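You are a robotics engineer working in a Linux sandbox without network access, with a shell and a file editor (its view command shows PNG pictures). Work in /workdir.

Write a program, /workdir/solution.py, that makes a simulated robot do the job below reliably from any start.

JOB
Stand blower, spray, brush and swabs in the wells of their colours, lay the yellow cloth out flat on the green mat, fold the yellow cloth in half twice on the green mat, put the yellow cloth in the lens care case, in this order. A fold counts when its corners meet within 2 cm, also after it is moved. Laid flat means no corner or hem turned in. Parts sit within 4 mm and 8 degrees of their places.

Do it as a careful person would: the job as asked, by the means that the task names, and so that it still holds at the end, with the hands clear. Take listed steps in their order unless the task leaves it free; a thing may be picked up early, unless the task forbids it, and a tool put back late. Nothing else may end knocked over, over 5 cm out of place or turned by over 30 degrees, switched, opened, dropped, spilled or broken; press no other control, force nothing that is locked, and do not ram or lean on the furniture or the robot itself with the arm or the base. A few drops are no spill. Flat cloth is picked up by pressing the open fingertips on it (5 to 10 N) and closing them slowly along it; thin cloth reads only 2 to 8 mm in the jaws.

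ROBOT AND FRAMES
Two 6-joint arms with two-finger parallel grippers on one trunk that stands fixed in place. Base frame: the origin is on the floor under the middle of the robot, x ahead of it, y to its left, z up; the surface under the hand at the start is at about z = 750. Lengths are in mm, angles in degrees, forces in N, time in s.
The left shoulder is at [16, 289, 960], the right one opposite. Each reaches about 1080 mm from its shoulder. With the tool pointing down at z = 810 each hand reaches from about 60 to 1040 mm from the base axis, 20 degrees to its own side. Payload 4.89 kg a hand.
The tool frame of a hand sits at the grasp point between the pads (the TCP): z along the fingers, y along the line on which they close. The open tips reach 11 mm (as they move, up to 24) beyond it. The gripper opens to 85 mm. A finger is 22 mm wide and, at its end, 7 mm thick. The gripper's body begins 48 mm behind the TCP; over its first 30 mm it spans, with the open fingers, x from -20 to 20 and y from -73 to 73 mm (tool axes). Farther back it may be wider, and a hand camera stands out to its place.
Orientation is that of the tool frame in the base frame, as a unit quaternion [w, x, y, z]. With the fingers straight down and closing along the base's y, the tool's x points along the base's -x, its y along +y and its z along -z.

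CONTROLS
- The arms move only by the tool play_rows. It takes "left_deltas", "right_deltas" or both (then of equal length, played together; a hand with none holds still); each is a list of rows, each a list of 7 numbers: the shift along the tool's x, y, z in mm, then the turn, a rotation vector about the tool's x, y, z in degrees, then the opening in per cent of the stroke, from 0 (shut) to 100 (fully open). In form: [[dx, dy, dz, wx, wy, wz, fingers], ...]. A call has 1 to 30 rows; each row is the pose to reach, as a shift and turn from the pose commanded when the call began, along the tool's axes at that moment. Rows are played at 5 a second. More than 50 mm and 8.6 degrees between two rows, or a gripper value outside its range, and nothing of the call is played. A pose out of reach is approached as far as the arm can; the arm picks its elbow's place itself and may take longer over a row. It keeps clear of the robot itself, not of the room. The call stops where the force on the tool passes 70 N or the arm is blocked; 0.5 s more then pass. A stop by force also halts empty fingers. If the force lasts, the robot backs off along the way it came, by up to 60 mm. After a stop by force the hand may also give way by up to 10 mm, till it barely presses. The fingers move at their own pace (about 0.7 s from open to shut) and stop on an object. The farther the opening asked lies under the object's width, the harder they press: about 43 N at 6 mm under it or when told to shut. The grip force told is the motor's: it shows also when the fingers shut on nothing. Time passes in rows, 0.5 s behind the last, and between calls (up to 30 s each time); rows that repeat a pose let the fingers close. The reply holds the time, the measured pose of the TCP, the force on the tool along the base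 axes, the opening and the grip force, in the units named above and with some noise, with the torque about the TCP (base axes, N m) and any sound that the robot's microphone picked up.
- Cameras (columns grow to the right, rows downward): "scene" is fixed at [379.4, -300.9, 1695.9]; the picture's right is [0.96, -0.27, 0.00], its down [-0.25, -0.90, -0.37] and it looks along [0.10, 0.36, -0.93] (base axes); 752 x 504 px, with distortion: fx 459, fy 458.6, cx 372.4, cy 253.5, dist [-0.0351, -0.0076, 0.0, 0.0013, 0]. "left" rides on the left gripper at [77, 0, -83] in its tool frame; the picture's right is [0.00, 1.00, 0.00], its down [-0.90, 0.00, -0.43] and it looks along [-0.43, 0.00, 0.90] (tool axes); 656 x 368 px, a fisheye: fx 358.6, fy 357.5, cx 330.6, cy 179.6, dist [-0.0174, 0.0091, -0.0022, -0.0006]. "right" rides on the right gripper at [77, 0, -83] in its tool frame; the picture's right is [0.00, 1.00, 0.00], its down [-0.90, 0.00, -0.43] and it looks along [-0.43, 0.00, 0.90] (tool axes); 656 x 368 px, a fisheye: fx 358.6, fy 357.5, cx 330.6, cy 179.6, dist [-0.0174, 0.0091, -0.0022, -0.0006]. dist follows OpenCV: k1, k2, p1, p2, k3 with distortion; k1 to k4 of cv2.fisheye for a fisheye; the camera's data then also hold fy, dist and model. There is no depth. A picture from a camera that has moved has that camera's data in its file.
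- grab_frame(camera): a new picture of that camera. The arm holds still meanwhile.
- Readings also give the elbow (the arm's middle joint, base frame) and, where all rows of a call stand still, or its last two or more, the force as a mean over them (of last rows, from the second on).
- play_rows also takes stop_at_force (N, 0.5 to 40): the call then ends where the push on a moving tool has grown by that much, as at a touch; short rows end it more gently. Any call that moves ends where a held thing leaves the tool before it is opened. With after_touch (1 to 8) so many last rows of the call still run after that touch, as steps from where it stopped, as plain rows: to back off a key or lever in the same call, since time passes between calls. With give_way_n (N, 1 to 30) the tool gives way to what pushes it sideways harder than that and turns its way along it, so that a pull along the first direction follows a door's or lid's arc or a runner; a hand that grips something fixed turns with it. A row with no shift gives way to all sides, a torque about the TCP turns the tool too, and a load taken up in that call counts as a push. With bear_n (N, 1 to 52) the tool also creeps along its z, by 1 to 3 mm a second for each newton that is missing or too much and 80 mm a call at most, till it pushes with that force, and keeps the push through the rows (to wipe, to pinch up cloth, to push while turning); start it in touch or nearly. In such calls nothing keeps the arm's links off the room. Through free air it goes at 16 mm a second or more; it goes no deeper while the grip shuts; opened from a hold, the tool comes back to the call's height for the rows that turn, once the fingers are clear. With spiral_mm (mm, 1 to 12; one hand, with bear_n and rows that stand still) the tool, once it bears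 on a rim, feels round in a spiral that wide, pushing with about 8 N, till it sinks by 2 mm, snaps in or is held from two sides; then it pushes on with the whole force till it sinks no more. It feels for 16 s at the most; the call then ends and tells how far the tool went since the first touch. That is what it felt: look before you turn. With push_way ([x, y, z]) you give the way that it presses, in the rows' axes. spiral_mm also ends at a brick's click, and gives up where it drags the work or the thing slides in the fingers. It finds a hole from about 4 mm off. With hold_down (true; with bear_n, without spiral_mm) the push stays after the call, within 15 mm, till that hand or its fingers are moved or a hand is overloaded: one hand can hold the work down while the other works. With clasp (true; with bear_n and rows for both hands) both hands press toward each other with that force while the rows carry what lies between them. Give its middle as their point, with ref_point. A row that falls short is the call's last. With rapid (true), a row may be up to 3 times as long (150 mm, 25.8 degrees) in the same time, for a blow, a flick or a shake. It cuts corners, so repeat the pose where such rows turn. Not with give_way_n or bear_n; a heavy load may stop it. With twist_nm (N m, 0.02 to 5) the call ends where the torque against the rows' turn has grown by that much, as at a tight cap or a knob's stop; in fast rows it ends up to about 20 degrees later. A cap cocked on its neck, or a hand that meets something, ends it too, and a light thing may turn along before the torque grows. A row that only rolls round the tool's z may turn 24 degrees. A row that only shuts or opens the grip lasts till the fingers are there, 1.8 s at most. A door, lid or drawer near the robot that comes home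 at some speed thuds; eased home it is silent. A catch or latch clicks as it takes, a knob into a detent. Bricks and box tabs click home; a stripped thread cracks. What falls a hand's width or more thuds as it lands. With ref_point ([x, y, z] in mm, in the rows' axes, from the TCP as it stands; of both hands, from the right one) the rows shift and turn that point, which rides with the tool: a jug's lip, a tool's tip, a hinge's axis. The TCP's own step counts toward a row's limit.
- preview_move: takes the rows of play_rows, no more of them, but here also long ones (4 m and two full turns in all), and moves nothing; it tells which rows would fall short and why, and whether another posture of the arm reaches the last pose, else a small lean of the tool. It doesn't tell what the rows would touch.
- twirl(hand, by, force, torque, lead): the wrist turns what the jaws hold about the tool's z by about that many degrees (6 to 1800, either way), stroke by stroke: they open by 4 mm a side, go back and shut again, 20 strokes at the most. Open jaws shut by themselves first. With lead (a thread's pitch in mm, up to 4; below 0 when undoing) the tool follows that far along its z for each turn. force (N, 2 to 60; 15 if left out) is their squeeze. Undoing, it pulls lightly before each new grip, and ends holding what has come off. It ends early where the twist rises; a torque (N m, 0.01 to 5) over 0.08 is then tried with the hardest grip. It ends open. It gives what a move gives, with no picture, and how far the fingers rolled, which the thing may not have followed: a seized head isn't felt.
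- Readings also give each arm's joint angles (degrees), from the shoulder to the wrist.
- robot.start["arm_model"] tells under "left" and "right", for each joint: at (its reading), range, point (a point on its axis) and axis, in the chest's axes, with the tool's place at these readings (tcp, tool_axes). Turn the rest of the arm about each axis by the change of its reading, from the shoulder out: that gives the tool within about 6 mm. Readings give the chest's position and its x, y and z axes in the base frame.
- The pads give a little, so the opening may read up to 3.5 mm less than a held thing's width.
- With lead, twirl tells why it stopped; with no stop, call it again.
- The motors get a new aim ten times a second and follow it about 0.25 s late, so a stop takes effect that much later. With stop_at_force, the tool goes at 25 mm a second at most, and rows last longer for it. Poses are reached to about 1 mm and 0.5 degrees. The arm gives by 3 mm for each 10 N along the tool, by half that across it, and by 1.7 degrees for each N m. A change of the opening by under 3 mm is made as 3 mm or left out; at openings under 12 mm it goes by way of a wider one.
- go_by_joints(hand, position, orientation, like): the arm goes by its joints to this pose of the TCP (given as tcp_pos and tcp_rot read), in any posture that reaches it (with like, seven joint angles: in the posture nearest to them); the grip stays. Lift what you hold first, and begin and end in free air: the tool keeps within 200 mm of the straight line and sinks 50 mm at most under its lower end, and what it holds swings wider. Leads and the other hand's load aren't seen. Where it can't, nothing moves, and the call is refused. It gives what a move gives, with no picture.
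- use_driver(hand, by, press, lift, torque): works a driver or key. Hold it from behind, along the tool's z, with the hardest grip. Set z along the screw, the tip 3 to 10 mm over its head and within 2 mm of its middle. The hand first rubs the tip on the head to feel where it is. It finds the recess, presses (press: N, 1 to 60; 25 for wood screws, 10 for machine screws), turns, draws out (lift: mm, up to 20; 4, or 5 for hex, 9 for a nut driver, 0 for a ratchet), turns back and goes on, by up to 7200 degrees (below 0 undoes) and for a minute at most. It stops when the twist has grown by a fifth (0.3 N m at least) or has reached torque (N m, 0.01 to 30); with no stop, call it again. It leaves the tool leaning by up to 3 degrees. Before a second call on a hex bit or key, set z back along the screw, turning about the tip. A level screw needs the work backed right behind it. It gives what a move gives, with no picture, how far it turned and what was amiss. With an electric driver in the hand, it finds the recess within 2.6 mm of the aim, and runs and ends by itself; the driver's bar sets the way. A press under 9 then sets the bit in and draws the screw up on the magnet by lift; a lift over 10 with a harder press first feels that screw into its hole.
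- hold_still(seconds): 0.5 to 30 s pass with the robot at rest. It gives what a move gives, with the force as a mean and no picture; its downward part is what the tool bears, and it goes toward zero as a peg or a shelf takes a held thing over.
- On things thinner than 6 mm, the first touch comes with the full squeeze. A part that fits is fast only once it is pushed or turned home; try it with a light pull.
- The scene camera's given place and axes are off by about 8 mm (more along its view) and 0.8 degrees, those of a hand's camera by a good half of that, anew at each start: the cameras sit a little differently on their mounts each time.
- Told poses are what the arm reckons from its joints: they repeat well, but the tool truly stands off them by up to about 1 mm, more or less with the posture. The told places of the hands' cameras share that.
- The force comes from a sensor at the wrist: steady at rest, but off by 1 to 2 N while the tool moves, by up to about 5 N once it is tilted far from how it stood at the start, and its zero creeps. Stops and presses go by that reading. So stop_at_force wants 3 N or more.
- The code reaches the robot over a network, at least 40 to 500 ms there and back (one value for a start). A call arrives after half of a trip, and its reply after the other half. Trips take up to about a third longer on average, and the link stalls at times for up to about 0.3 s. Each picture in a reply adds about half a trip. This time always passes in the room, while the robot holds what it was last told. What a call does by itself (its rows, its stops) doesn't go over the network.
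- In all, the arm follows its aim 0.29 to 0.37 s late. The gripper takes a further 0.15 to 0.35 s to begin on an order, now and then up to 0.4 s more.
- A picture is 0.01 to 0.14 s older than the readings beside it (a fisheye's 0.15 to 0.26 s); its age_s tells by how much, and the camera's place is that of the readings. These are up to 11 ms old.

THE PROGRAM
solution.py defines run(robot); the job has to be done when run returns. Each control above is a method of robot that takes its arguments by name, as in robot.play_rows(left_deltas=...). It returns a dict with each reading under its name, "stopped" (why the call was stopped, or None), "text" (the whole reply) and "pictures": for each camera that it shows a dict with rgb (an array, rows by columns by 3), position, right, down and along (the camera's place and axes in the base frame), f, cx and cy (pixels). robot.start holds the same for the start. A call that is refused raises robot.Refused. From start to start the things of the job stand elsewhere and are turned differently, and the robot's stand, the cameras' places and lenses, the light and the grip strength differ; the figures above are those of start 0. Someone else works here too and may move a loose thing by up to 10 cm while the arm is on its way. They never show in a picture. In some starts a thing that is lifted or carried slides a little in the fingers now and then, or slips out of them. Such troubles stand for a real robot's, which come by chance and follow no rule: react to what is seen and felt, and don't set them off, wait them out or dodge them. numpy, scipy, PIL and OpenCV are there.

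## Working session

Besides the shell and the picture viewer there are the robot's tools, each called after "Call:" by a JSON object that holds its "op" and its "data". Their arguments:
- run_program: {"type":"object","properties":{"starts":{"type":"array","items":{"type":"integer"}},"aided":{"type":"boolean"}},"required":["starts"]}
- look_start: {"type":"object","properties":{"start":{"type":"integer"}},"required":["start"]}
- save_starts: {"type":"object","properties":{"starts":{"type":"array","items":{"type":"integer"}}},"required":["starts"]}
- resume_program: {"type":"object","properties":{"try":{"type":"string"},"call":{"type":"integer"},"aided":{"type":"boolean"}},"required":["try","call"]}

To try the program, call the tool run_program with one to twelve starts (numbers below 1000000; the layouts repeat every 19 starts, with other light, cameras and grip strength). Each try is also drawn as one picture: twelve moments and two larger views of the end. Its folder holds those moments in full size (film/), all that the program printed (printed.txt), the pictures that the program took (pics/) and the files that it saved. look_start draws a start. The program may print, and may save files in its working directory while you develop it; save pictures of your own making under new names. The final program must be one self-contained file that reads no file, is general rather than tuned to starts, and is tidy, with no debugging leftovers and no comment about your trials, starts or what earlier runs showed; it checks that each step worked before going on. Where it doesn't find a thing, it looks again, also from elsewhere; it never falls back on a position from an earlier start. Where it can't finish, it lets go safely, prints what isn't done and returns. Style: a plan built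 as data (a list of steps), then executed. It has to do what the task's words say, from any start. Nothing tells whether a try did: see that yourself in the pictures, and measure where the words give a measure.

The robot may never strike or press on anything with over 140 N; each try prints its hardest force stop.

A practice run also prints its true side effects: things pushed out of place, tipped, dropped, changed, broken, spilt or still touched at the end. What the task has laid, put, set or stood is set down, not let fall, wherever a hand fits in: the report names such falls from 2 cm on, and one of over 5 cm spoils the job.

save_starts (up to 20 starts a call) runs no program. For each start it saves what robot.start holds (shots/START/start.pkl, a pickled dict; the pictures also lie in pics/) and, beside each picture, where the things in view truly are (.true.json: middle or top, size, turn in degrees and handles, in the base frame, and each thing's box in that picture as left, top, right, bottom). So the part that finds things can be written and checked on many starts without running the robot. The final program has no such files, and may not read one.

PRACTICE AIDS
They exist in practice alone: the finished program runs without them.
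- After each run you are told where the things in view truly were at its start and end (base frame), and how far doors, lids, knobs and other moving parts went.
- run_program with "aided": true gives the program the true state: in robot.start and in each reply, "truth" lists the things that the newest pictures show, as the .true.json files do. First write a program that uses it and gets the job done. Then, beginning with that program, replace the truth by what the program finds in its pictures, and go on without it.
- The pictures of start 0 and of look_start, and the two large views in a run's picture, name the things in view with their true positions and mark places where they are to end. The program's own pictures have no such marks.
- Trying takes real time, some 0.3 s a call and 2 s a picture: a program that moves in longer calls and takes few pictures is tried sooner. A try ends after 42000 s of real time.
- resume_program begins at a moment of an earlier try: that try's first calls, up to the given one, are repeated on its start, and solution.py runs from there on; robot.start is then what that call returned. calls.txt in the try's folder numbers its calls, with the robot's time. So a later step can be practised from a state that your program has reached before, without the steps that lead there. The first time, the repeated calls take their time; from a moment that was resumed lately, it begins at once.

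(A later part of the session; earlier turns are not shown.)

```bash
cd /workdir; cat dev/src/50_cloth.py
```

```text
# ---------------------------------------------------------------- handling cloth

TABLE_EDGE = MAT_SIZE[0] / 2 + 6     # from the middle of the mat
HOME_Y = -14.0
FLAT_ROUNDS = 16
TWO_LAYERS = 3.0     # what the jaws read at least when they pinch two layers
# The way of the fingertips, ahead and up in shares of the hanging length, on which cloth lies down without a kink.
TRAIL = np.array([(0, 1), (0.3, 0.87), (0.5, 0.74), (0.77, 0.5), (0.95, 0.26), (1.03, 0.1)])


class Spoiled(Exception):
    """The cloth is out of shape and has to be laid out anew."""


def cloth_home(bench):
    return bench.on_mat(0, HOME_Y)


def search_cloth(bench):
    """Roughly where the cloth is, from views of the whole work place."""
    plans = [Plan(view, bench.mat.middle, 650, TABLE_Z + 10, 5.0) for view in bench.overview()]
    patch = largest_patch(np.any([is_colour(p.rgb, 'yellow') & p.seen for p in plans], axis=0))
    if patch.sum() < 120:
        raise Trouble('the yellow cloth is not in sight')
    return plans[0].xy[patch].mean(axis=0)


def see_cloth(bench, near):
    """The cloth from above: with both hands' cameras where both arms reach, else with the nearer one."""
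    rig = bench.rig
    for attempt, height in enumerate((1200, 1320, 1250, 1350)):
        near = search_cloth(bench) if attempt == 2 else near
        poses = {hand: camera_over(near + [0, OUTWARD[hand] * 130], height, 0.0, 0.3 * (height - TABLE_Z)) for hand in HANDS}
        if all(rig.reaches(hand, pose) for hand, pose in poses.items()) and norm(near - bench.mat.middle) < 170:
            rig.move({hand: rig.over(hand, pose, CLEAR_Z) for hand, pose in poses.items()}, hold=2)
            views = [rig.view(hand) for hand in HANDS]
        else:
            hand = HANDS[int(near[1] < 0)]
            bench.park(other(hand))
            views = [bench.look_at(hand, near, height)]
        level = CASE_FLOOR_Z if in_case(bench, near) else MAT_Z
        cloth = find_cloth(views, near, level)
        if cloth:
            bench.cloth = cloth
            note_cloth(cloth)
            return cloth
        part = find_cloth(views[:1], near, level, whole=False)
        near = part.middle if part else near
    raise Trouble('the yellow cloth cannot be seen as a whole')


def tip_of(pose):
    return pose.pos + tip_reach(pose.gap) * rotation(pose).apply([0, 0, 1])


def with_tips_at(pose, place):
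    return pose._replace(pos=pose.pos + place - tip_of(pose))


def standing(pose, xy, level):
    """A pose shifted so that its fingertips are over a place, with their lowest corner at a level."""
    axes = rotation(pose).as_matrix()
    middle = level + np.abs(axes[2, :2]) @ [11, pose.gap / 2 + 7]
    return pose._replace(pos=at(xy, middle) - tip_reach(pose.gap) * axes[:, 2])


def touch_down(rig, grips, force, level=MAT_Z):
    """Presses open fingertips on the cloth, at the grips' places."""
    touches = {hand: standing(grip, grip.pos, level) for hand, grip in grips.items()}
    height = min(CLEAR_Z, *(rig.aim[hand].pos[2] for hand in grips))
    rig.move({hand: rig.over(hand, backed(pose, 45), height) for hand, pose in touches.items()})
    rig.move({hand: [backed(pose, 7)] for hand, pose in touches.items()}, step=20, hold=1)
    rig.move({hand: [rig.aim[hand]] for hand in grips}, hold=5, bear_n=force)


def shut_on_cloth(rig, hands, force, shut=0.0):
    """Shuts the pressing fingers slowly and lifts them a little; True if each hand has cloth."""
    try:
        rig.move({hand: [rig.changed(hand, gap=max(rig.aim[hand].gap * k / 4, shut)) for k in (3, 2, 1, 0)] for hand in hands},
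                 bear_n=force)
        pressed = [rig.width(hand) for hand in hands]
        rig.move({hand: [rig.changed(hand, 14)] for hand in hands}, hold=2)
    except Slipped:
        return False
    note('PINCH', pressed, [rig.width(hand) for hand in hands])
    return all(rig.pinches(hand) for hand in hands)


def pinch(rig, grips, level=MAT_Z):
    touch_down(rig, grips, 7, level)
    if shut_on_cloth(rig, grips, 7):
        return True
    release(rig, grips, 40, level)
    return False


def release(rig, hands, gap, level=MAT_Z, height=3):
    """Lets cloth go with the fingertips at a small height over it, and draws back."""
    rig.move({hand: [standing(rig.aim[hand], tip_of(rig.aim[hand]), level + height)] for hand in hands}, step=15)
    rig.move({hand: [rig.changed(hand, gap=gap)] for hand in hands}, hold=2)
    rig.move({hand: [backed(rig.aim[hand], 25), backed(rig.aim[hand], 70)] for hand in hands}, step=25)


def give_up_hold(bench):
    """After a slip or a stop: lays on the mat what a hand still holds, and clears the hands."""
    rig = bench.rig
    for hand in HANDS:
        rig.sync(hand)
    holders = [hand for hand in HANDS if rig.pinches(hand)][:1]
    with contextlib.suppress(Slipped, Blocked):
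        for hand in holders:
            free = other(hand)
            rig.go(free, rig.changed(free, gap=30.0), hold=2)
            rig.go(free, rig.changed(free, pos=rig.aim[free].pos + [0, OUTWARD[free] * 60, 30]), step=20)
            bench.park(free)
            over_mat = rig.changed(hand, pos=at(bench.on_mat(-60, 0), 1030), lean=(0.0, 0.0))
            rig.go(hand, *rig.over(hand, over_mat, 1030), over_mat._replace(pos=at(bench.on_mat(70, 0), 800)), step=30)
            release(rig, [hand], 40)
            return
    clear_hands(bench)


def together(*stations):
    """Paths for each hand from a row of poses for all of them."""
    return {hand: [station[hand] for station in stations] for hand in stations[0]}


# ---------------------------------------------------------------- laying the cloth flat

def free_grip(bench, xy, gap, *later):
    """A hand and a pose to pinch at a place, from which it also reaches some later places."""
    rig = bench.rig
    options = [(hand, Pose(at(xy, CLEAR_Z), yaw, gap)) for hand in HANDS for yaw in (0.0, 45.0, -45.0, 90.0, -90.0)]
    options = [(hand, pose) for hand, pose in options
               if all(rig.reaches(hand, pose._replace(pos=at(p, CLEAR_Z))) for p in (xy, *later))]
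    if not options:
        raise Trouble('the yellow cloth is out of reach')
    return max(options, key=lambda o: min(hand_clearance(bench, xy, o[1].yaw), 30) - 0.01 * abs(o[1].yaw)
               + 0.001 * OUTWARD[o[0]] * xy[1])


def inside_point(cloth, way, depth=22):
    """The place well inside the outline that lies farthest along a direction."""
    contour = cloth.outline.astype(np.float32)
    places = cloth.middle + grid((180, 4), (180, 4))
    depths = np.array([cv2.pointPolygonTest(contour, place, True) for place in places.tolist()])
    places = places[depths >= min(depth, depths.max())]
    return places[(places @ way).argmax()]


def tow(bench, cloth):
    """Draws the cloth by its leading end on to the middle of the mat."""
    rig = bench.rig
    shift = cloth_home(bench) - cloth.outline.mean(axis=0)
    xy = inside_point(cloth, shift)
    hand, grip = free_grip(bench, xy, 44.0, xy + shift)
    bench.park(other(hand))
    if not pinch(rig, {hand: grip}):
        return cloth.middle
    rig.go(hand, rig.changed(hand, pos=at(xy + shift * 0.1, 800)), rig.changed(hand, pos=at(xy + shift, 795)), step=20)
    release(rig, [hand], 50)
    return cloth_home(bench)


def hang_out(bench, cloth, choice):
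    """Lifts the cloth by one place so that it falls open, and trails it on to the mat."""
    rig = bench.rig
    tray = on_case(bench.case, TRAY_MIDDLE)
    places = [corner.tip + unit(corner.inward) * 22 for corner in sorted(cloth.corners, key=trueness, reverse=True)]
    places = [xy for xy in places if abs(box_distance(xy, tray, TRAY_SIZE, bench.case.angle)) > 28]
    xy = places[choice % len(places)] if places else inside_point(cloth, tray - cloth.middle, 45)
    start, end = bench.on_mat(-20, -170), bench.on_mat(-20, 110)
    hand, grip = free_grip(bench, xy, 36.0, start, end)
    bench.park(other(hand))
    if not pinch(rig, {hand: grip}, CASE_FLOOR_Z if in_case(bench, xy) else MAT_Z):
        return cloth.middle
    bench.own_corners = []
    stations = [(xy, 1130), (start, 1130), (start, 1080), (end, 800)]
    rig.go(hand, *[rig.changed(hand, pos=at(*station)) for station in stations], step=25)
    release(rig, [hand], 42)
    return cloth_home(bench)


def trueness(corner):
    """How likely a pointed place is one of the cloth's own corners, not the end of a fold."""
    return np.exp(-((corner.angle - 85) / 45) ** 2) / (1 + max(corner.rise - 0.5, 0) / 3)


def hem_grips(bench, first, second, lay):
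    """Grips on the two ends of a hem that will lead along the heading `lay`, and the turn that this takes."""
    outward = heading(second.tip - first.tip) - 90
    turn = wrap(lay - outward)
    ends = dict(zip(HANDS, (second, first) if unit(lay)[0] > 0 else (first, second)))
    grips = {}
    for hand, corner in ends.items():
        square = outward + (135 if corner is first else -135)
        skew = np.clip(wrap(corner.inward - square), -22, 22)
        depth = 21 if corner.angle > 65 else 30
        grips[hand] = Pose(at(corner.tip + unit(corner.inward) * depth, CLEAR_Z),
                           bench.mat.angle - 90 * OUTWARD[hand] - turn + skew, 34.0)
    apart = norm(grips['left'].pos - grips['right'].pos)
    fits = abs(turn) < 115 and apart > 115 and all(bench.rig.reaches(hand, grip) for hand, grip in grips.items())
    return (grips, turn) if fits else None


def waviness(line):
    """How much a line turns in all, either way."""
    steps = np.diff(line[5:-5:6], axis=0)
    return np.abs(wrap(np.diff([heading(step) for step in steps]))).sum()


def best_hem(bench, cloth, tried):
    """The grips, turn and laying direction for the two corners that most likely end one hem."""
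    options = []
    for first, second in itertools.permutations(cloth.corners, 2):
        chord = second.tip - first.tip
        if norm(chord) > CLOTH_SIDE + 14:
            continue
        edge = cloth.outline.take(first.index + np.arange((second.index - first.index) % len(cloth.outline)), axis=0, mode='wrap')
        skews = [wrap(first.inward - heading(chord) - 45), wrap(second.inward - heading(chord) - 135)]
        merit = (trueness(first) + trueness(second) + 0.25 * ramp(norm(chord), 150, 240) + 0.15 * ramp(norm(chord), 228, 240)
                 - np.abs(skews).sum() / 340 - min(waviness(edge), 400) / 300
                 - sum(norm(first.tip - a) + norm(second.tip - b) < 70 for a, b in tried))
        for way, cost in ((0, 0.0), (180, 0.1)):
            lay = bench.mat.angle + way
            if found := hem_grips(bench, first, second, lay):
                options.append((merit - cost - abs(found[1]) / 1500, *found, lay, (first.tip, second.tip)))
    note('hems', [(round(float(o[0]), 2), int(o[2]), int(o[3]), np.int32(o[4]).tolist()) for o in sorted(options, key=lambda o: -o[0])[:4]])
    return max(options, key=lambda option: option[0], default=None)


def spread(bench, grips, turn, lay):
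    """Lifts the pinched hem, draws it taut and trails the cloth out over the mat, a little too far."""
    rig = bench.rig
    home, way, bench.own_corners = cloth_home(bench), unit(lay), []
    begin = {hand: rig.aim[hand] for hand in HANDS}
    middle, span = (begin['left'].pos + begin['right'].pos)[:2] / 2, norm(begin['left'].pos - begin['right'].pos)
    across = bench.mat.angle + 90

    def holding(xy, z, apart, share=1.0):
        side = unit(across - turn * (1 - share)) * apart / 2
        return {hand: Pose(at(xy + OUTWARD[hand] * side, z),
                           share * (across - 90 - 90 * OUTWARD[hand]) + (1 - share) * begin[hand].yaw, 0.0) for hand in HANDS}

    hanging, slack = home - way * 60, np.clip(span - 8, 150, 195)
    rig.move(together(*[holding(middle + (hanging - middle) * k, 830 + 240 * k, span + (slack - span) * k, k)
                        for k in np.linspace(0, 1, 7)]), step=35, hold=1)
    rig.move(together(holding(hanging, 1070, 330)), step=4, stop_at_force=3)
    span = norm(rig.pos('left') - rig.pos('right')) - 3
    note('TAUT', span, rig.width('left'), rig.width('right'), 'lay', lay)
    if not all(rig.pinches(hand) for hand in HANDS):
        raise Slipped('the yellow cloth')
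    end = home + way * 118
    if way[0] > 0:
        back = home - way * (TABLE_EDGE + 19)
        stations = [(hanging, 1070), (back, 1060), (back, 830), (back + way * 40, 800), (end - way * 30, 797)]
    else:
        back = home - way * 125
        while not all(rig.reaches(hand, pose) for hand, pose in holding(back, 1030, span).items()):
            back = back + way * 10
        stations = [(back, 1030), *[(back + way * ahead, MAT_Z + 24 + rise) for ahead, rise in TRAIL[:-1] * 212]]
    rig.move(together(*[holding(xy, z, span) for xy, z in stations], holding(end, 788, span)), step=25)
    release(rig, HANDS, 44, height=10)
    bench.ridge = int(np.sign(way[0]))


def smooth(bench, cloth):
    """Draws the cloth to the middle of the mat, away from the hem that was held, so that the ridge there is pulled flat."""
    rig, lead = bench.rig, -bench.ridge
    grips, ends = {}, {}
    for hand in HANDS:
        corner = corner_of(cloth, lead, OUTWARD[hand])
        shift = bench.on_mat(lead * 132, OUTWARD[hand] * CLOTH_SIDE / 2 + HOME_Y) - corner
        shift[0] = lead * np.clip(lead * shift[0], 14, 28)
        shift[1] = np.clip(shift[1], -abs(shift[0]) / 2, abs(shift[0]) / 2)
        place = corner - turned([lead * 14, OUTWARD[hand] * 28], cloth.angle)
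        grips[hand], ends[hand] = Pose(at(place, CLEAR_Z), cloth.angle, 24.0), place + shift
        note('DRAW', hand, corner, shift)
    touch_down(rig, grips, 7)
    rig.move({hand: [rig.changed(hand, pos=at(ends[hand], rig.aim[hand].pos[2]))] for hand in HANDS}, step=2.5, hold=1, bear_n=7)
    rig.move({hand: [rig.changed(hand, 45)] for hand in HANDS}, step=20)


def curled_corners(cloth):
    """The corners of an open cloth's rectangle that its outline falls short of."""
    tips = [box_corner(cloth, x, y) for x in (-1, 1) for y in (-1, 1)]
    return [tip for tip in tips if is_open(cloth) and not is_square(cloth, tip) and norm(cloth.outline - tip).min() < 26]


def dab(bench, cloth, tip):
    """Strokes a corner that stands up outward and presses it down."""
    rig, inward = bench.rig, heading(cloth.middle - tip)
    hand = HANDS[int(tip[1] < cloth.middle[1])]
    bench.park(other(hand))
    yaw = max(rig.yaws(hand, tip, inward + 90), key=lambda yaw: min(hand_clearance(bench, tip, yaw), 30))
    start, end = (standing(Pose(None, yaw, 0.0), tip + unit(inward) * depth, MAT_Z + rise) for depth, rise in ((44, 8), (11, 5)))
    rig.go(hand, *rig.over(hand, backed(start, 30), CLEAR_Z))
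    rig.go(hand, start, end, step=10, hold=1)
    rig.go(hand, end, hold=4, bear_n=4)
    note('DAB', rig.pos(hand), rig.force(hand))
    rig.go(hand, rig.changed(hand, 45), step=20)


def is_spread(cloth):
    tips = np.array([c.tip for c in cloth.corners if abs(c.angle - 90) < 28]).reshape(-1, 2)
    return len(tips) >= 3 and cloth.size.min() > 205 and cloth.size.max() < 270 and cloth.area > 0.8 * CLOTH_SIDE ** 2
< truncated lines 309-345 >
...oth._replace(corners=own or cloth.corners)
        try:
            if in_case(bench, cloth.middle):
                near = hang_out(bench, cloth, attempt)
            elif norm(cloth.outline.mean(axis=0) - near) > 110:
                near = tow(bench, cloth)
            elif to_smooth and (draws > 1 or not curled):
                draws, stale = draws - 1, stale - 1
                smooth(bench, cloth)
            elif curled:
                dabs, stale = dabs - 1, stale - 1
                for tip in curled:
                    dab(bench, cloth, tip)
            elif (stale < 4 or is_spread(cloth)) and (hem := best_hem(bench, cloth, tried)):
                _, grips, turn, lay, ends = hem
                tried = tried[-1:] + [ends]
                if pinch(bench.rig, grips):
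                    spread(bench, grips, turn, lay)
                    tried, draws, dabs = [], 2, 1
            else:
                near, stale, widest = hang_out(bench, cloth, attempt), 0, 0.0
        except (Slipped, Blocked) as mishap:
            note('MISHAP', mishap)
            give_up_hold(bench)
    raise Trouble('the yellow cloth does not lie flat')


# ---------------------------------------------------------------- folding

def box_corner(cloth, x, y):
    return cloth.middle + turned(cloth.size / 2 * [x, y], cloth.angle)


def corner_of(cloth, x, y):
    """The outline's corner by a corner of its rectangle."""
    corner = corner_near(cloth, box_corner(cloth, x, y), 22)
    return corner.tip if corner else box_corner(cloth, x, y)


def edge_along(cloth, start, way):
    """Where a line from a place inside the cloth crosses its outline."""
    offsets = cloth.outline - start
    ahead = offsets[(offsets @ way > 0) & (np.abs(cross(way, offsets)) < 9)] @ way
    if not len(ahead):
        raise Spoiled
    return start + way * np.median(ahead)


def is_strip(cloth):
    return (np.abs(cloth.size - [CLOTH_SIDE / 2, CLOTH_SIDE]) < V['tol1']).all() and cloth.area > 0.88 * cloth.size.prod()


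def is_packet(cloth):
    return (np.abs(cloth.size - CLOTH_SIDE / 2) < V['tol2']).all() and cloth.area > 0.85 * cloth.size.prod()


def still_there(bench, grips):
    """Goes over some grips and looks whether the cloth's outline is where it was last seen; gives the last view if so."""
    rig, cloth = bench.rig, bench.cloth
    rig.move({hand: rig.over(hand, backed(standing(grip, grip.pos, MAT_Z), 130), CLEAR_Z) for hand, grip in grips.items()}, hold=2)
    for hand, grip in grips.items():
        plan = Plan(rig.view(hand), grip.pos, 110, MAT_Z + 2, 2.0)
        inside = np.zeros(plan.seen.shape, np.uint8)
        cv2.fillPoly(inside, [np.int32((cloth.outline - plan.origin)[:, ::-1] / plan.step)], 1)
        differs = np.where(inside, is_colour(plan.rgb, 'green'), is_colour(plan.rgb, 'yellow')) & plan.seen
        differs = ndimage.binary_opening(differs, np.ones((7, 7)))
        note('differs', differs.sum() * 4)
        if differs.sum() * plan.step ** 2 > 600:
            return None
    return plan.view


def facing(left, right, gap, lean):
    """Grips on the two ends of a line, closing across it, with the cameras outward and the fingers leaning inward."""
    side = heading(left - right)
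    return {hand: Pose(at(xy, CLEAR_Z), side - 90 - 90 * OUTWARD[hand], gap, -OUTWARD[hand] * unit(side) * lean)
            for hand, xy in zip(HANDS, (left, right))}


def drape(bench, slant, middle, low, roll):
    """Lifts what both hands pinch till it hangs in half, lowers it past the table's edge and draws it on to the mat."""
    rig = bench.rig
    begin = {hand: rig.aim[hand] for hand in HANDS}
    left, right = (tip_of(begin[hand])[:2] for hand in HANDS)
    turn, square = heading(left - right) - 90, bench.mat.angle

    def holding(xy, rise, angle, roll=0.0):
        swing = Rot.from_rotvec(at(unit(angle + 90), 0) * roll, degrees=True) * Rot.from_euler('z', angle - turn, degrees=True)
        half = unit(angle + 90) * norm(left - right) / 2
        return {hand: with_tips_at(pose_at(pose.pos, swing * rotation(pose), pose), at(xy + OUTWARD[hand] * half, MAT_Z + rise))
                for hand, pose in begin.items()}

    end = middle + unit(square + slant) * 44
    run = (end - bench.on_mat(25 - TABLE_EDGE, 0)) @ unit(square) / unit(slant / 2)[0]
    bend = end - unit(square + slant / 2) * run
    out = bend - unit(square) * 65
    rig.move(together(holding((left + right) / 2, 135, turn), holding(out, 135, square)), step=22, hold=2)
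    note('GAPS hanging', gaps(ct('hanging')), [rig.width(h) for h in HANDS])
    if not all(rig.pinches(hand) for hand in HANDS):
        raise Slipped('the yellow cloth')
    arc = [holding(bend + unit(square + slant * share / 2) * run * share, low, square + slant * share, roll * share)
           for share in np.linspace(0, 1, 5)]
    rig.move(together(holding(out, low, square), *arc), step=13, hold=1)
    spy(rig, 'right'); note('GAPS held', gaps(ct('held')), [rig.width(h) for h in HANDS])
    release(rig, HANDS, 16, height=low * 0.65)
    return see_cloth(bench, middle)


def fold_once(bench):
    """Drapes the cloth from the middles of its side hems and lays it slanted, so that both arms reach across it."""
    for gap in (40.0, 46.0, 52.0, 42.0):
        cloth = bench.cloth
        if not is_flat(cloth, 14):
            raise Spoiled
        middles = []
        for hand in HANDS:
            near, far = (corner_of(cloth, x, OUTWARD[hand]) for x in (-1, 1))
            ahead = bench.ridge * (CLOTH_SIDE - norm(far - near)) / 2
            middles.append((near + far) / 2 + turned([ahead, -OUTWARD[hand] * 16], cloth.angle))
        grips = facing(*middles, gap, 0)
        note('MIDDLES', middles)
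        if still_there(bench, grips) and pinch(bench.rig, grips):
            break
        see_cloth(bench, cloth.middle)
    else:
        raise Spoiled
    middle, slant = bench.on_mat(0, -4), 35
    strip = drape(bench, slant, middle, 10, 0)
    bench.own_corners = [middle + turned([-CLOTH_SIDE / 4, y * CLOTH_SIDE / 2], bench.mat.angle + slant) for y in (-1, 1)]
    note('GAPS fold1', gaps(ct('fold1')), strip.size, strip.angle, strip.area / strip.size.prod())
    if not is_strip(strip):
        raise Spoiled


def crease_ends(strip):
    """The places on the strip's fold and on its hem between which it is folded again."""
    left, right = corner_of(strip, -1, 1), corner_of(strip, -1, -1)
    angle = heading(left - right) - 90
    middle = (left + right) / 2 + unit(angle) * 60
    return edge_along(strip, middle, unit(angle)), edge_along(strip, middle, -unit(angle))


def take_strip(rig, grips):
    """Lifts the fold into a tent, which raises the lower hem too, and pinches both hems under its ridge."""
    if not pinch(rig, {'left': grips['left']}):
        return False
    low = rig.aim['left']
    across = unit(heading(grips['left'].pos - grips['right'].pos))
    for rise, deeper in ((60, 0), (66, 3), (72, 6)):
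        back = 112 - np.sqrt(112 ** 2 - rise ** 2)
        rig.go('left', standing(low, tip_of(low)[:2] - across * back, MAT_Z + rise), step=10, hold=1)
        if pinch(rig, {'right': grips['right']._replace(pos=grips['right'].pos + at(across * deeper, 0))}):
            spy(rig, 'right'); ct('hem pinched')
            if rig.width('right') > TWO_LAYERS:
                return True
            release(rig, ['right'], 40)
    rig.go('left', low, step=10)
    release(rig, ['left'], 40)
    return False


def draw_taut(rig):
    """Brings the pinched crease level and stretches it."""
    fold, hem = (tip_of(rig.aim[hand]) for hand in HANDS)
    across = unit(heading(fold - hem))

    def holding(span):
        return {hand: with_tips_at(rig.changed(hand, lean=across * lean), at(fold[:2] - across * back, MAT_Z + 70))
                for hand, lean, back in (('left', -23, 0), ('right', 2, span))}

    rig.move(together(holding(norm(fold - hem))), step=10, hold=1)
    rig.move(together(holding(norm(fold - hem) + 36)), step=2, stop_at_force=3)
    span = norm(tip_of(rig.aim['left']) - tip_of(rig.aim['right'])) - 2
    rig.move(together(holding(span)))
    note('TAUT2', norm(fold - hem), span, [rig.width(h) for h in HANDS]); spy(rig, 'right'); ct('taut')


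def fold_again(bench):
    """Drapes the strip from the middles of its fold and of its hems."""
    for gap, inside in ((40.0, 15), (44.0, 17), (48.0, 14), (40.0, 19)):
        strip = bench.cloth
        if not is_strip(strip):
            raise Spoiled
        fold, hem = crease_ends(strip)
        across = unit(heading(fold - hem))
        grips = facing(fold - across * inside, hem + across * 16, gap, 25)
        note('ENDS', fold, hem)
        if still_there(bench, grips) and take_strip(bench.rig, grips):
            break
        see_cloth(bench, strip.middle)
    else:
        raise Spoiled
    draw_taut(bench.rig)
    middle = bench.on_mat(-25, HOME_Y)
    packet = drape(bench, 0, middle, 17, V['roll'])
    bench.own_corners = [middle - turned([CLOTH_SIDE / 4] * 2, bench.mat.angle)]
    note('GAPS fold2', gaps(ct('fold2')), packet.size, packet.area / packet.size.prod()); peer(bench)
    if not is_packet(packet):
        raise Spoiled


# ---------------------------------------------------------------- packing

# Balls round the gripper and its camera, in the tool's axes: x, y, z, radius.
HAND_BALLS = np.array([(0, 25, -10, 14), (0, -25, -10, 14), (0, 48, -58, 24), (0, -48, -58, 24),
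                       (0, 0, -105, 48), (0, 0, -165, 48), (77, 0, -92, 32)], float)


def hand_room(bench, pose):
    """The room between a hand in any pose and the things that stand about."""
    balls = pose.pos + rotation(pose).apply(HAND_BALLS[:, :3])
    return min((np.min(np.hypot(np.maximum(norm(balls[:, :2] - place) - radius, 0), np.maximum(balls[:, 2] - top, 0)) - HAND_BALLS[:, 3])
                for place, radius, top in obstacles(bench)), default=100.0)


def tray_path(bench, way, roll):
    """Poses that comb the hanging packet over a wall of the tray and trail it out inside, along a heading."""
    wall = on_case(bench.case, TRAY_MIDDLE) - unit(way) * TRAY_SIZE[0] / 2
    yaw = wrap(way + roll, bench.rig.bearing('left', wall))
    return [standing(Pose(None, yaw, 0.0), wall + unit(way) * ahead, CASE_FLOOR_Z + rise)
            for ahead, rise in ((-26, 222), (-26, 104), (0, 102), (30, 96), (55, 78), (72, 55), (90, 32), (144, 14))]


def tray_way(bench):
    """The heading and the roll of the left hand with which the packet is best laid in the tray."""
    options = []
    for way, roll in itertools.product(wrap(bench.case.angle + np.array([0, 90, 180]), 20), (-90, 90)):
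        path = tray_path(bench, way, roll)
        if all(bench.rig.reaches('left', pose) for pose in path):
            room = min(hand_room(bench, pose) for pose in path)
            options.append((min(room, 20) - 0.08 * abs(way - 20) - 0.02 * abs(path[0].yaw) - V['flip'] * roll / 90, way, roll))
    note('ways', np.round(options).tolist())
    if not options:
        raise Trouble('the lens care case is out of reach')
    return max(options)[1:]


def fold_seen(view, near, outward):
    """The middle of the packet's thick fold, from a view along it."""
    plan = Plan(view, near, 50, MAT_Z + 9)
    offsets = plan.xy[yellow_patch(plan)] - near
    aside = cross(outward, offsets)
    return near + outward * np.median([(offsets[np.abs(aside - t) < 1] @ outward).max(initial=-20) for t in range(-14, 15, 4)])


def scoop(rig, hand, pin, outward):
    """Takes a fold with all its layers: one finger pins the cloth inside it, the other rolls it up and gets under it."""
    def rocked(gap, rock):
        pose = Pose(np.zeros(3), heading(outward) - 90, gap, outward * rock)
        return with_tips_at(pose, pin + at(outward * unit(rock)[0], unit(rock)[1]) * (max(gap, 3) / 2 + 7))

    first = rocked(32.0, -8)
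    rig.go(hand, backed(first, 25), backed(first, 5), step=20, hold=1)
    rig.go(hand, rig.aim[hand], hold=5, bear_n=6)
    pin = pin + UP * (rig.aim[hand].pos[2] - first.pos[2])
    with contextlib.suppress(Slipped):
        for stage in ([(26, -9), (20, -10), (20, -10)], [(20, 5), (17, 20), (14, 35)], [(11.9, 33), (11.9, 0)], [(0, 0)]):
            rig.go(hand, *[rocked(*station) for station in stage], hold=1, bear_n=6)
        rig.go(hand, rig.changed(hand, 12), hold=2)
    note('SCOOP', rig.width(hand), pin); spy(rig, hand); ct('scooped')
    return rig.aim[hand].gap < 7 and rig.width(hand) > TWO_LAYERS


def pack(bench):
    """Takes the packet by the middle of its last fold and trails it into the tray."""
    rig, hand = bench.rig, 'left'
    bench.park(other(hand))
    locate_case(bench, hand)
    tray_way(bench)
    for inside in (29, 31, 27, 33):
        packet = bench.cloth
        if not is_packet(packet):
            raise Spoiled
        bench.park(other(hand))
        outward = unit(packet.angle)
        edge = edge_along(packet, packet.middle, outward)
        if view := still_there(bench, {hand: Pose(at(edge + unit(packet.angle + 90) * 25, CLEAR_Z), packet.angle - 90, 32.0)}):
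            note('CREASE', edge, fold_seen(view, edge, outward))
            if scoop(rig, hand, at(fold_seen(view, edge, outward) - outward * inside, MAT_Z + 7), outward):
                break
            release(rig, [hand], 30, height=6)
        see_cloth(bench, packet.middle)
    else:
        raise Spoiled
    begin, bench.busy = rig.aim[hand]._replace(lean=(0.0, 0.0)), hand
    rig.go(hand, *[standing(begin, begin.pos[:2] - outward * back, MAT_Z + rise) for back, rise in ((5, 35), (30, 90), (45, 225))],
           step=20, hold=1)
    spy(rig, hand); note('GAPS hang', gaps(ct('hang')), rig.width(hand))
    for looks in (True, False):
        way, roll = tray_way(bench)
        path = tray_path(bench, way, roll)
        rig.go(hand, path[0], step=25, hold=2)
        if looks:
            bench.case = find_case([rig.view(hand), rig.view('scene')], bench.case.middle, 130) or bench.case
    rig.go(hand, path[1], step=20, hold=1)
    rig.go(hand, *path[2:], step=12, hold=1); spy(rig, hand); note('GAPS laid', gaps(ct('laid')), rig.force(hand), rig.width(hand), way, roll)
    bench.busy = None
    release(rig, [hand], 16, CASE_FLOOR_Z, 8)
    bench.own_corners = [on_case(bench.case, TRAY_MIDDLE) + turned([-CLOTH_SIDE / 4, np.sign(roll) * CLOTH_SIDE / 4], way)]
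    check_packed(bench)


def check_packed(bench):
    bench.park('right')
    tray = on_case(bench.case, TRAY_MIDDLE)
    view = bench.look_at('left', tray, 1080)
    case = locate_case(bench, 'left', view)
    bench.cloth = packet = find_cloth([view], tray, CASE_FLOOR_Z) or see_cloth(bench, tray)
    note_cloth(packet); note('GAPS tray', gaps(ct('tray')), packet.size, packet.area / packet.size.prod())
    if not is_packet(packet) or box_distance(packet.outline, on_case(case, TRAY_MIDDLE), TRAY_SIZE, case.angle).max() > 0:
        raise Spoiled
```

```bash
cd /workdir; sed -n 305,350p dev/src/50_cloth.py; cat dev/src/90_main.py; cat dev/devhooks.py; cat dev/mk.sh; cat dev/e27.py; cat dev/e19.py
```

```text
def is_spread(cloth):
    tips = np.array([c.tip for c in cloth.corners if abs(c.angle - 90) < 28]).reshape(-1, 2)
    return len(tips) >= 3 and cloth.size.min() > 205 and cloth.size.max() < 270 and cloth.area > 0.8 * CLOTH_SIDE ** 2


def is_open(cloth):
    return is_spread(cloth) and cloth.area > 0.92 * CLOTH_SIDE ** 2


def is_square(cloth, tip, allowance=0):
    corner = corner_near(cloth, tip, 22)
    return corner is not None and abs(corner.angle - 90) < 13 + allowance


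def can_smooth(bench, cloth):
    """Whether the cloth lies square and open, with a sound hem and room to draw it on the side away from its ridge."""
    lead = -bench.ridge
    return (is_open(cloth) and abs(cloth.angle - bench.mat.angle) < 25
            and all(is_square(cloth, box_corner(cloth, lead, side), 4) for side in (-1, 1))
            and norm(corner_of(cloth, lead, 1) - corner_of(cloth, lead, -1)) > CLOTH_SIDE - 12
            and (turned(cloth.outline - bench.mat.middle, -bench.mat.angle)[:, 0] * lead).max() < 131)


def is_on_mat(bench, cloth):
    return box_distance(cloth.outline, bench.mat.middle, MAT_SIZE, bench.mat.angle).max() < 2


def lay_flat(bench):
    near = bench.cloth.middle if bench.cloth else bench.heap.mean(axis=0) if len(bench.heap) else search_cloth(bench)
    tried, stale, widest, draws, dabs = [], 0, 0.0, 0, 1
    for attempt in range(FLAT_ROUNDS):
        cloth = see_cloth(bench, near)
        to_smooth = draws > 0 and can_smooth(bench, cloth)
        curled = curled_corners(cloth) if dabs else []
        if is_flat(cloth, 0 if to_smooth or curled else np.clip(1.5 * (attempt - 4), 0, 9)) and is_on_mat(bench, cloth):
            return
        stale, widest = (0, cloth.area) if cloth.area > 1.04 * widest else (stale + 1, widest)
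        near = cloth_home(bench)
        own = [corner for xy in bench.own_corners if (corner := corner_near(cloth, xy, 50))]
        cloth = cloth._replace(corners=own or cloth.corners)
        try:
            if in_case(bench, cloth.middle):
                near = hang_out(bench, cloth, attempt)
            elif norm(cloth.outline.mean(axis=0) - near) > 110:
                near = tow(bench, cloth)


# ---------------------------------------------------------------- the plan

# again: the step to go back to when this one finds the cloth out of shape.
Step = namedtuple('Step', 'name action again', defaults=[None])
MAKE_ROOM = 'make room on the mat'
PLAN = [
    Step('look over the table', survey),
    *[Step(f'stand the {item.name} in its well', functools.partial(stand_item, item=item)) for item in ITEMS],
    Step(MAKE_ROOM, make_room),
    Step('check the items before the cloth', check_items),
    Step('lay the cloth out flat', lay_flat, MAKE_ROOM),
    Step('fold the cloth in half', fold_once, MAKE_ROOM),
    Step('fold the cloth in half again', fold_again, MAKE_ROOM),
    Step('put the cloth in the case', pack, MAKE_ROOM),
    Step('put the case back in its place', case_back),
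    Step('check the items', check_items),
    Step('check the cloth', check_packed, MAKE_ROOM),
]
SETBACKS = 4


def execute(bench, plan):
    """Does the steps in their order and tells the names of those that are not done."""
    names = [step.name for step in plan]
    index, setbacks = 0, 0
    while index < len(plan):
        step = plan[index]
        try:
            step.action(bench)
            note('DONE', step.name); save_state(bench, str(index))
            index += 1
        except (Spoiled, Slipped, Blocked) as mishap:
            note('SETBACK', step.name, repr(mishap), traceback.format_exc()[-400:])
            if not isinstance(mishap, Spoiled):
                give_up_hold(bench)
            setbacks += 1
            if setbacks > SETBACKS:
                break
            index = names.index(step.again or step.name)
        except (Trouble, bench.rig.robot.Refused) as trouble:
            print(f'Cannot {step.name}: {trouble}')
            break
    return names[index:]


def run(robot):
    bench = Bench(robot)
    undone = execute(bench, PLAN)
    with contextlib.suppress(Trouble, Slipped, Blocked, robot.Refused):
        if undone:
            give_up_hold(bench)
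            case_back(bench)
        bench.park(*HANDS)
    print('Not done: ' + '; '.join(undone) if undone else 'The job is done.')


# ---- dev hooks
import os, pickle, time, traceback
np.set_printoptions(precision=2, suppress=True, linewidth=250, legacy='1.25')
T0 = time.time()
DEV = {'calls': 0, 't': 0, 'log': None, 'truth': None}
def note(*a):
    if DEV['log']: print(f"[{DEV['calls']} {DEV['t']:.1f}|{time.time()-T0:.0f}]", *[round(float(x), 2) if isinstance(x, (float, np.floating)) else x for x in a], file=DEV['log'], flush=True)
class Spy:
    def __init__(s, r): s.r = r; s.start = r.start; s.Refused = r.Refused; DEV['log'] = open('log.txt', 'w'); DEV['truth'] = r.start.get('truth')
    def __getattr__(s, n):
        def f(**k):
            rep = getattr(s.r, n)(**k); DEV['calls'] += 1; DEV['t'] = rep.get('time_s', DEV['t'])
            if 'truth' in rep: DEV['truth'] = rep['truth']
            return rep
        return f
_view = Rig.view
def _spyview(s, camera):
    v = _view(s, camera); note('view', camera)
    pickle.dump({'pic': dict(v.picture), 'mount': s.mounts.get(camera), 'gap': s.width(camera) if camera in HANDS else 85., 'aim': {h: tuple(s.aim[h]) for h in HANDS}, 'truth': DEV['truth']}, open(f"v{DEV['calls']:03d}_{camera}.pkl", 'wb'))
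    return v
Rig.view = _spyview
def truth(name, top=False):
    for t in DEV['truth'] or []:
        if t['name'] == name and ('top' in t) == top: return t
def ct(tag=''):
    t = truth('yellow cloth')
    if t is None: return None
    oc = np.array(t['own_corners']); note('TRUE', tag, oc.astype(int).tolist(), 'open', t['lies_open'], 'top', t['top_z'], 'sides', norm(oc - np.roll(oc, -1, 0)).round().tolist()); return oc
def save_state(b, tag):
    d = {k: v for k, v in b.__dict__.items() if k != 'rig'}
    d = {k: (('Spot', tuple(v)) if isinstance(v, Spot) else ('Cloth', tuple(v._replace(corners=[tuple(c) for c in v.corners]))) if isinstance(v, Cloth) else [i.name for i in v] if k == 'stood' else v) for k, v in d.items()}
    pickle.dump({'bench': d, 'mounts': b.rig.mounts, 'aim': {h: tuple(b.rig.aim[h]) for h in HANDS}, 'shoulder': b.rig.shoulder, 'readings': {k: v for k, v in b.rig.readings.items() if k != 'pictures'}}, open(f"state_{tag}.pkl", 'wb')); note('STATE', tag)
def load_state(robot, path):
    d = pickle.load(open(path, 'rb')); r = robot.start
    robot.start = {**d['readings'], **r}
    b = Bench(robot)
    for k, v in d['bench'].items():
        setattr(b, k, Spot(*v[1]) if isinstance(v, tuple) and str(v[0]) == 'Spot' else Cloth(*v[1])._replace(corners=[Corner(*c) for c in v[1][1]]) if isinstance(v, tuple) and str(v[0]) == 'Cloth' else [i for i in ITEMS if i.name in v] if k == 'stood' else v)
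    b.rig.mounts = d['mounts']; b.rig.aim = {h: Pose(*d['aim'][h]) for h in HANDS}
    return b
START = int(os.getcwd().split('start')[-1].split('_')[0]) if 'start' in os.getcwd() else -1
def note_cloth(c):
    oc = ct('seen')
    note('outline', 'area', c.area / CLOTH_SIDE**2, c.middle, c.size, c.angle, [(k.tip.astype(int).tolist(), int(k.angle), round(float(k.rise), 1), -1 if oc is None else int(norm(oc[:, :2] - k.tip).min())) for k in c.corners])
def spy(rig, h):
    aim = rig.aim[h]; rig.view(h); rig.aim[h] = aim
V = dict(tol1=[13, 14], tol2=22, roll=0, flip=3, peer=False)
def peek(b, tag):
    b.rig.view('scene'); return ct(tag)
def gaps(oc):
    if oc is None: return None
    return [int(round(norm(oc[i] - oc[j]))) for i, j in itertools.combinations(range(4), 2)]
def inspect(b, spots, tag, level=MAT_Z):
    """spots: hand -> (xy, yaw)"""
    rig = b.rig
    for h in HANDS:
        if h not in spots: b.park(h)
    for back, height in ((110, 150), (45, 170)):
        rig.move({h: rig.over(h, camera_over(xy, level + height, yaw, back), 850) for h, (xy, yaw) in spots.items()}, hold=2)
        for h in spots: rig.view(h); note('INSPECT', tag, h, xy_list(spots[h][0]))
def xy_list(p): return [round(float(x), 1) for x in p]

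def peer(b, level=MAT_Z):
    if not V['peer']: return
    rig = b.rig; xy = b.own_corners[0]; b.park('left')
    for yaw in (0, 90):
        pose = camera_over(xy, level + 135, yaw, 125)
        if rig.reaches('right', pose): rig.go('right', *rig.over('right', pose, 830), hold=2); rig.view('right'); note('PEER', xy_list(xy), yaw)
#!/bin/bash
cd /workdir/dev; cat src/*.py devhooks.py > lib.py
if [ $# -gt 0 ]; then cat lib.py "$@" > ../solution.py; fi
def lenient(f):
    def g(b):
        try: f(b)
        except Exception as e:
            note('TROUBLE', e, traceback.format_exc()[-500:]); print('trouble', e)
            if f is lay_flat and not is_flat(see_cloth(b, b.cloth.middle), 14): raise
            if f is not lay_flat: clear_hands(b)
    return g
class Late(BaseException): pass
_play = Rig.play
def _timed(s, rows, options):
    if time.time() - T0 > 5600: raise Late
    return _play(s, rows, options)
Rig.play = _timed
def run(robot):
    global FLAT_ROUNDS, ITEM_TRIES
    b = Bench(Spy(robot)); V.update(tol1=[20, 22], tol2=35, roll=25 * (START % 2), flip=3 if START // 2 % 2 else -3, peer=True); note('V', V); FLAT_ROUNDS = 10; ITEM_TRIES = 5
    plan = [s._replace(action=lenient(s.action)) if 1 <= k <= 7 else s for k, s in enumerate(PLAN)]
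    try: print(len(execute(b, plan)), 'left'); b.park(*HANDS)
    except Late: note('LATE'); print('late')
    except BaseException: note(traceback.format_exc()); print('exception')
T1 = dict(kind='T', expose=10, hem_in=3.5, lean=20, slide=0, bias=3)
T2 = dict(kind='T', expose=12, hem_in=5, lean=30, slide=0, bias=3)
T3 = dict(kind='T', expose=7, hem_in=2, lean=20, slide=0, bias=3)
T4 = dict(kind='T', expose=0, hem_in=-4, lean=25, slide=12, bias=3)
S1 = dict(kind='S', expose=0, bias=8, slide=14)
BASE = dict(drag=40, along=False, press=38, force=7)
TABLE = {
 171: ([T1, S1], dict(BASE, take=(22, 6))),
 172: ([T2, T4], dict(BASE, press=26, drag=28, take=(14, 0))),
 173: ([S1, T1], dict(BASE, along=True, press=26, drag=28, take=(22, 6))),
 174: ([T1, T4], dict(BASE, force=12, take=(14, 0))),
 175: ([T1, S1], dict(BASE, force=4, take=(14, 4))),
 176: ([T4, T2], dict(BASE, drag=28, take=(22, 6))),
 178: ([T3, S1], dict(BASE, along=True, press=16, drag=28, take=(14, 0))),
 179: ([S1, T2], dict(BASE, press=20, drag=28, take=(14, 4))),
 180: ([T2, S1], dict(BASE, take=(14, 4))),
 181: ([T4, T1], dict(BASE, along=True, press=40, force=10, take=(22, 6))),
 182: ([S1, T3], dict(BASE, drag=28, force=12, take=(14, 0))),
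 183: ([T1, T2], dict(BASE, drag=28, take=(22, 6))),
}
class Late(BaseException): pass
_play = Rig.play
def _timed(s, rows, options):
    if time.time() - T0 > 4500: raise Late
    return _play(s, rows, options)
Rig.play = _timed
def hold_T(b, fold, hem, across):
    rig = b.rig; more = 11 * unit(V['lean'])[0]
    grips = facing(fold - across * (V['fold_in'] + more), hem + across * (V['hem_in'] + more), 40., V['lean'])
    still_there(b, grips); touch_down(rig, grips, 7); spy(rig, 'right'); ct('pressed')
    if V['slide']: rig.go('right', rig.changed('right', pos=rig.aim['right'].pos + at(across * V['slide'], 0)), step=3, hold=1, bear_n=6); spy(rig, 'right'); ct('slid')
    return shut_on_cloth(rig, HANDS, 7)
def hold_S(b, fold, hem, across):
    rig = b.rig; yaw = heading(across) - 90; b.park('left')
    touch_down(rig, {'right': Pose(at(hem + across * 9, CLEAR_Z), yaw, 34., across * 4)}, 5)
    rig.go('right', rig.changed('right', pos=rig.aim['right'].pos + at(across * V['slide'], 0)), step=4, hold=1, bear_n=5); spy(rig, 'right')
    rig.go('right', *[rig.changed('right', gap=g) for g in (25, 17, 8, 0)], bear_n=5)
    p = rig.aim['right']; rig.go('right', rig.changed('right', 4), standing(p._replace(lean=across * 32), tip_of(p), MAT_Z + 4), step=10, hold=1); note('SCOOP', rig.width('right')); spy(rig, 'right')
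    rig.go('left', *rig.over('left', Pose(at(fold + across * 25, 930), yaw, 34.), 960))
    take_fold(rig, 'left', fold, across, yaw)
    rig.move({h: [rig.changed(h, 10)] for h in HANDS}, hold=1)
    return all(rig.pinches(h) for h in HANDS)
def fold2(b, variants):
    rig = b.rig
    for k, variant in enumerate(variants):
        V.update(variant); note('FOLD2', variant)
        fold, hem = crease_ends(b.cloth); across = unit(heading(fold - hem)); note('ENDS', fold, hem)
        held = (hold_T if V['kind'] == 'T' else hold_S)(b, fold, hem, across)
        rig.move({h: [rig.changed(h, 45)] for h in HANDS}, step=15, hold=2); spy(rig, 'right'); spy(rig, 'left'); oc = ct('lifted')
        sides = np.sort(norm(oc - np.roll(oc, -1, 0))) if oc is not None else [0, 0, 0, 0]
        both = sides[3] < 232; note('LIFT', held, both, sides, [rig.width(h) for h in HANDS])
        if held and (both or k == len(variants) - 1): break
        release(rig, HANDS, 40, height=4); see_cloth(b, b.cloth.middle); note('GAPS put back', gaps(ct('back')), b.cloth.size)
        if not is_strip(b.cloth): raise Spoiled
    else: raise Spoiled
    packet = drape(b, 0, b.on_mat(-25, HOME_Y), 8); note('GAPS fold2', gaps(ct('fold2')), packet.size)
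    if not is_packet(packet): raise Spoiled
def run(robot):
    global ROUNDS
    b = Bench(Spy(robot)); variants, more = TABLE[START]; V.update(tol=36, **more); note('V', more); ROUNDS = 8
    try:
        survey(b); make_room(b)
        for cycle in range(3):
            try:
                try: lay_flat(b)
                except Trouble as e:
                    note('NOT FLAT', e)
                    if not is_flat(see_cloth(b, b.cloth.middle), 14): continue
                save_state(b, f'flat{cycle}'); V.update(variants[0]); fold_once(b); save_state(b, f'strip{cycle}')
                fold2(b, variants); save_state(b, f'packet{cycle}')
                pack(b); note('PACKED'); save_state(b, f'tray{cycle}')
            except (Spoiled, Slipped, Blocked, Trouble, robot.Refused) as e:
                note('SETBACK', repr(e), traceback.format_exc()[-300:])
                if not isinstance(e, Spoiled): give_up_hold(b)
            variants = variants[::-1]
    except Late: note('LATE')
    except BaseException: note(traceback.format_exc()); print('exception')
```

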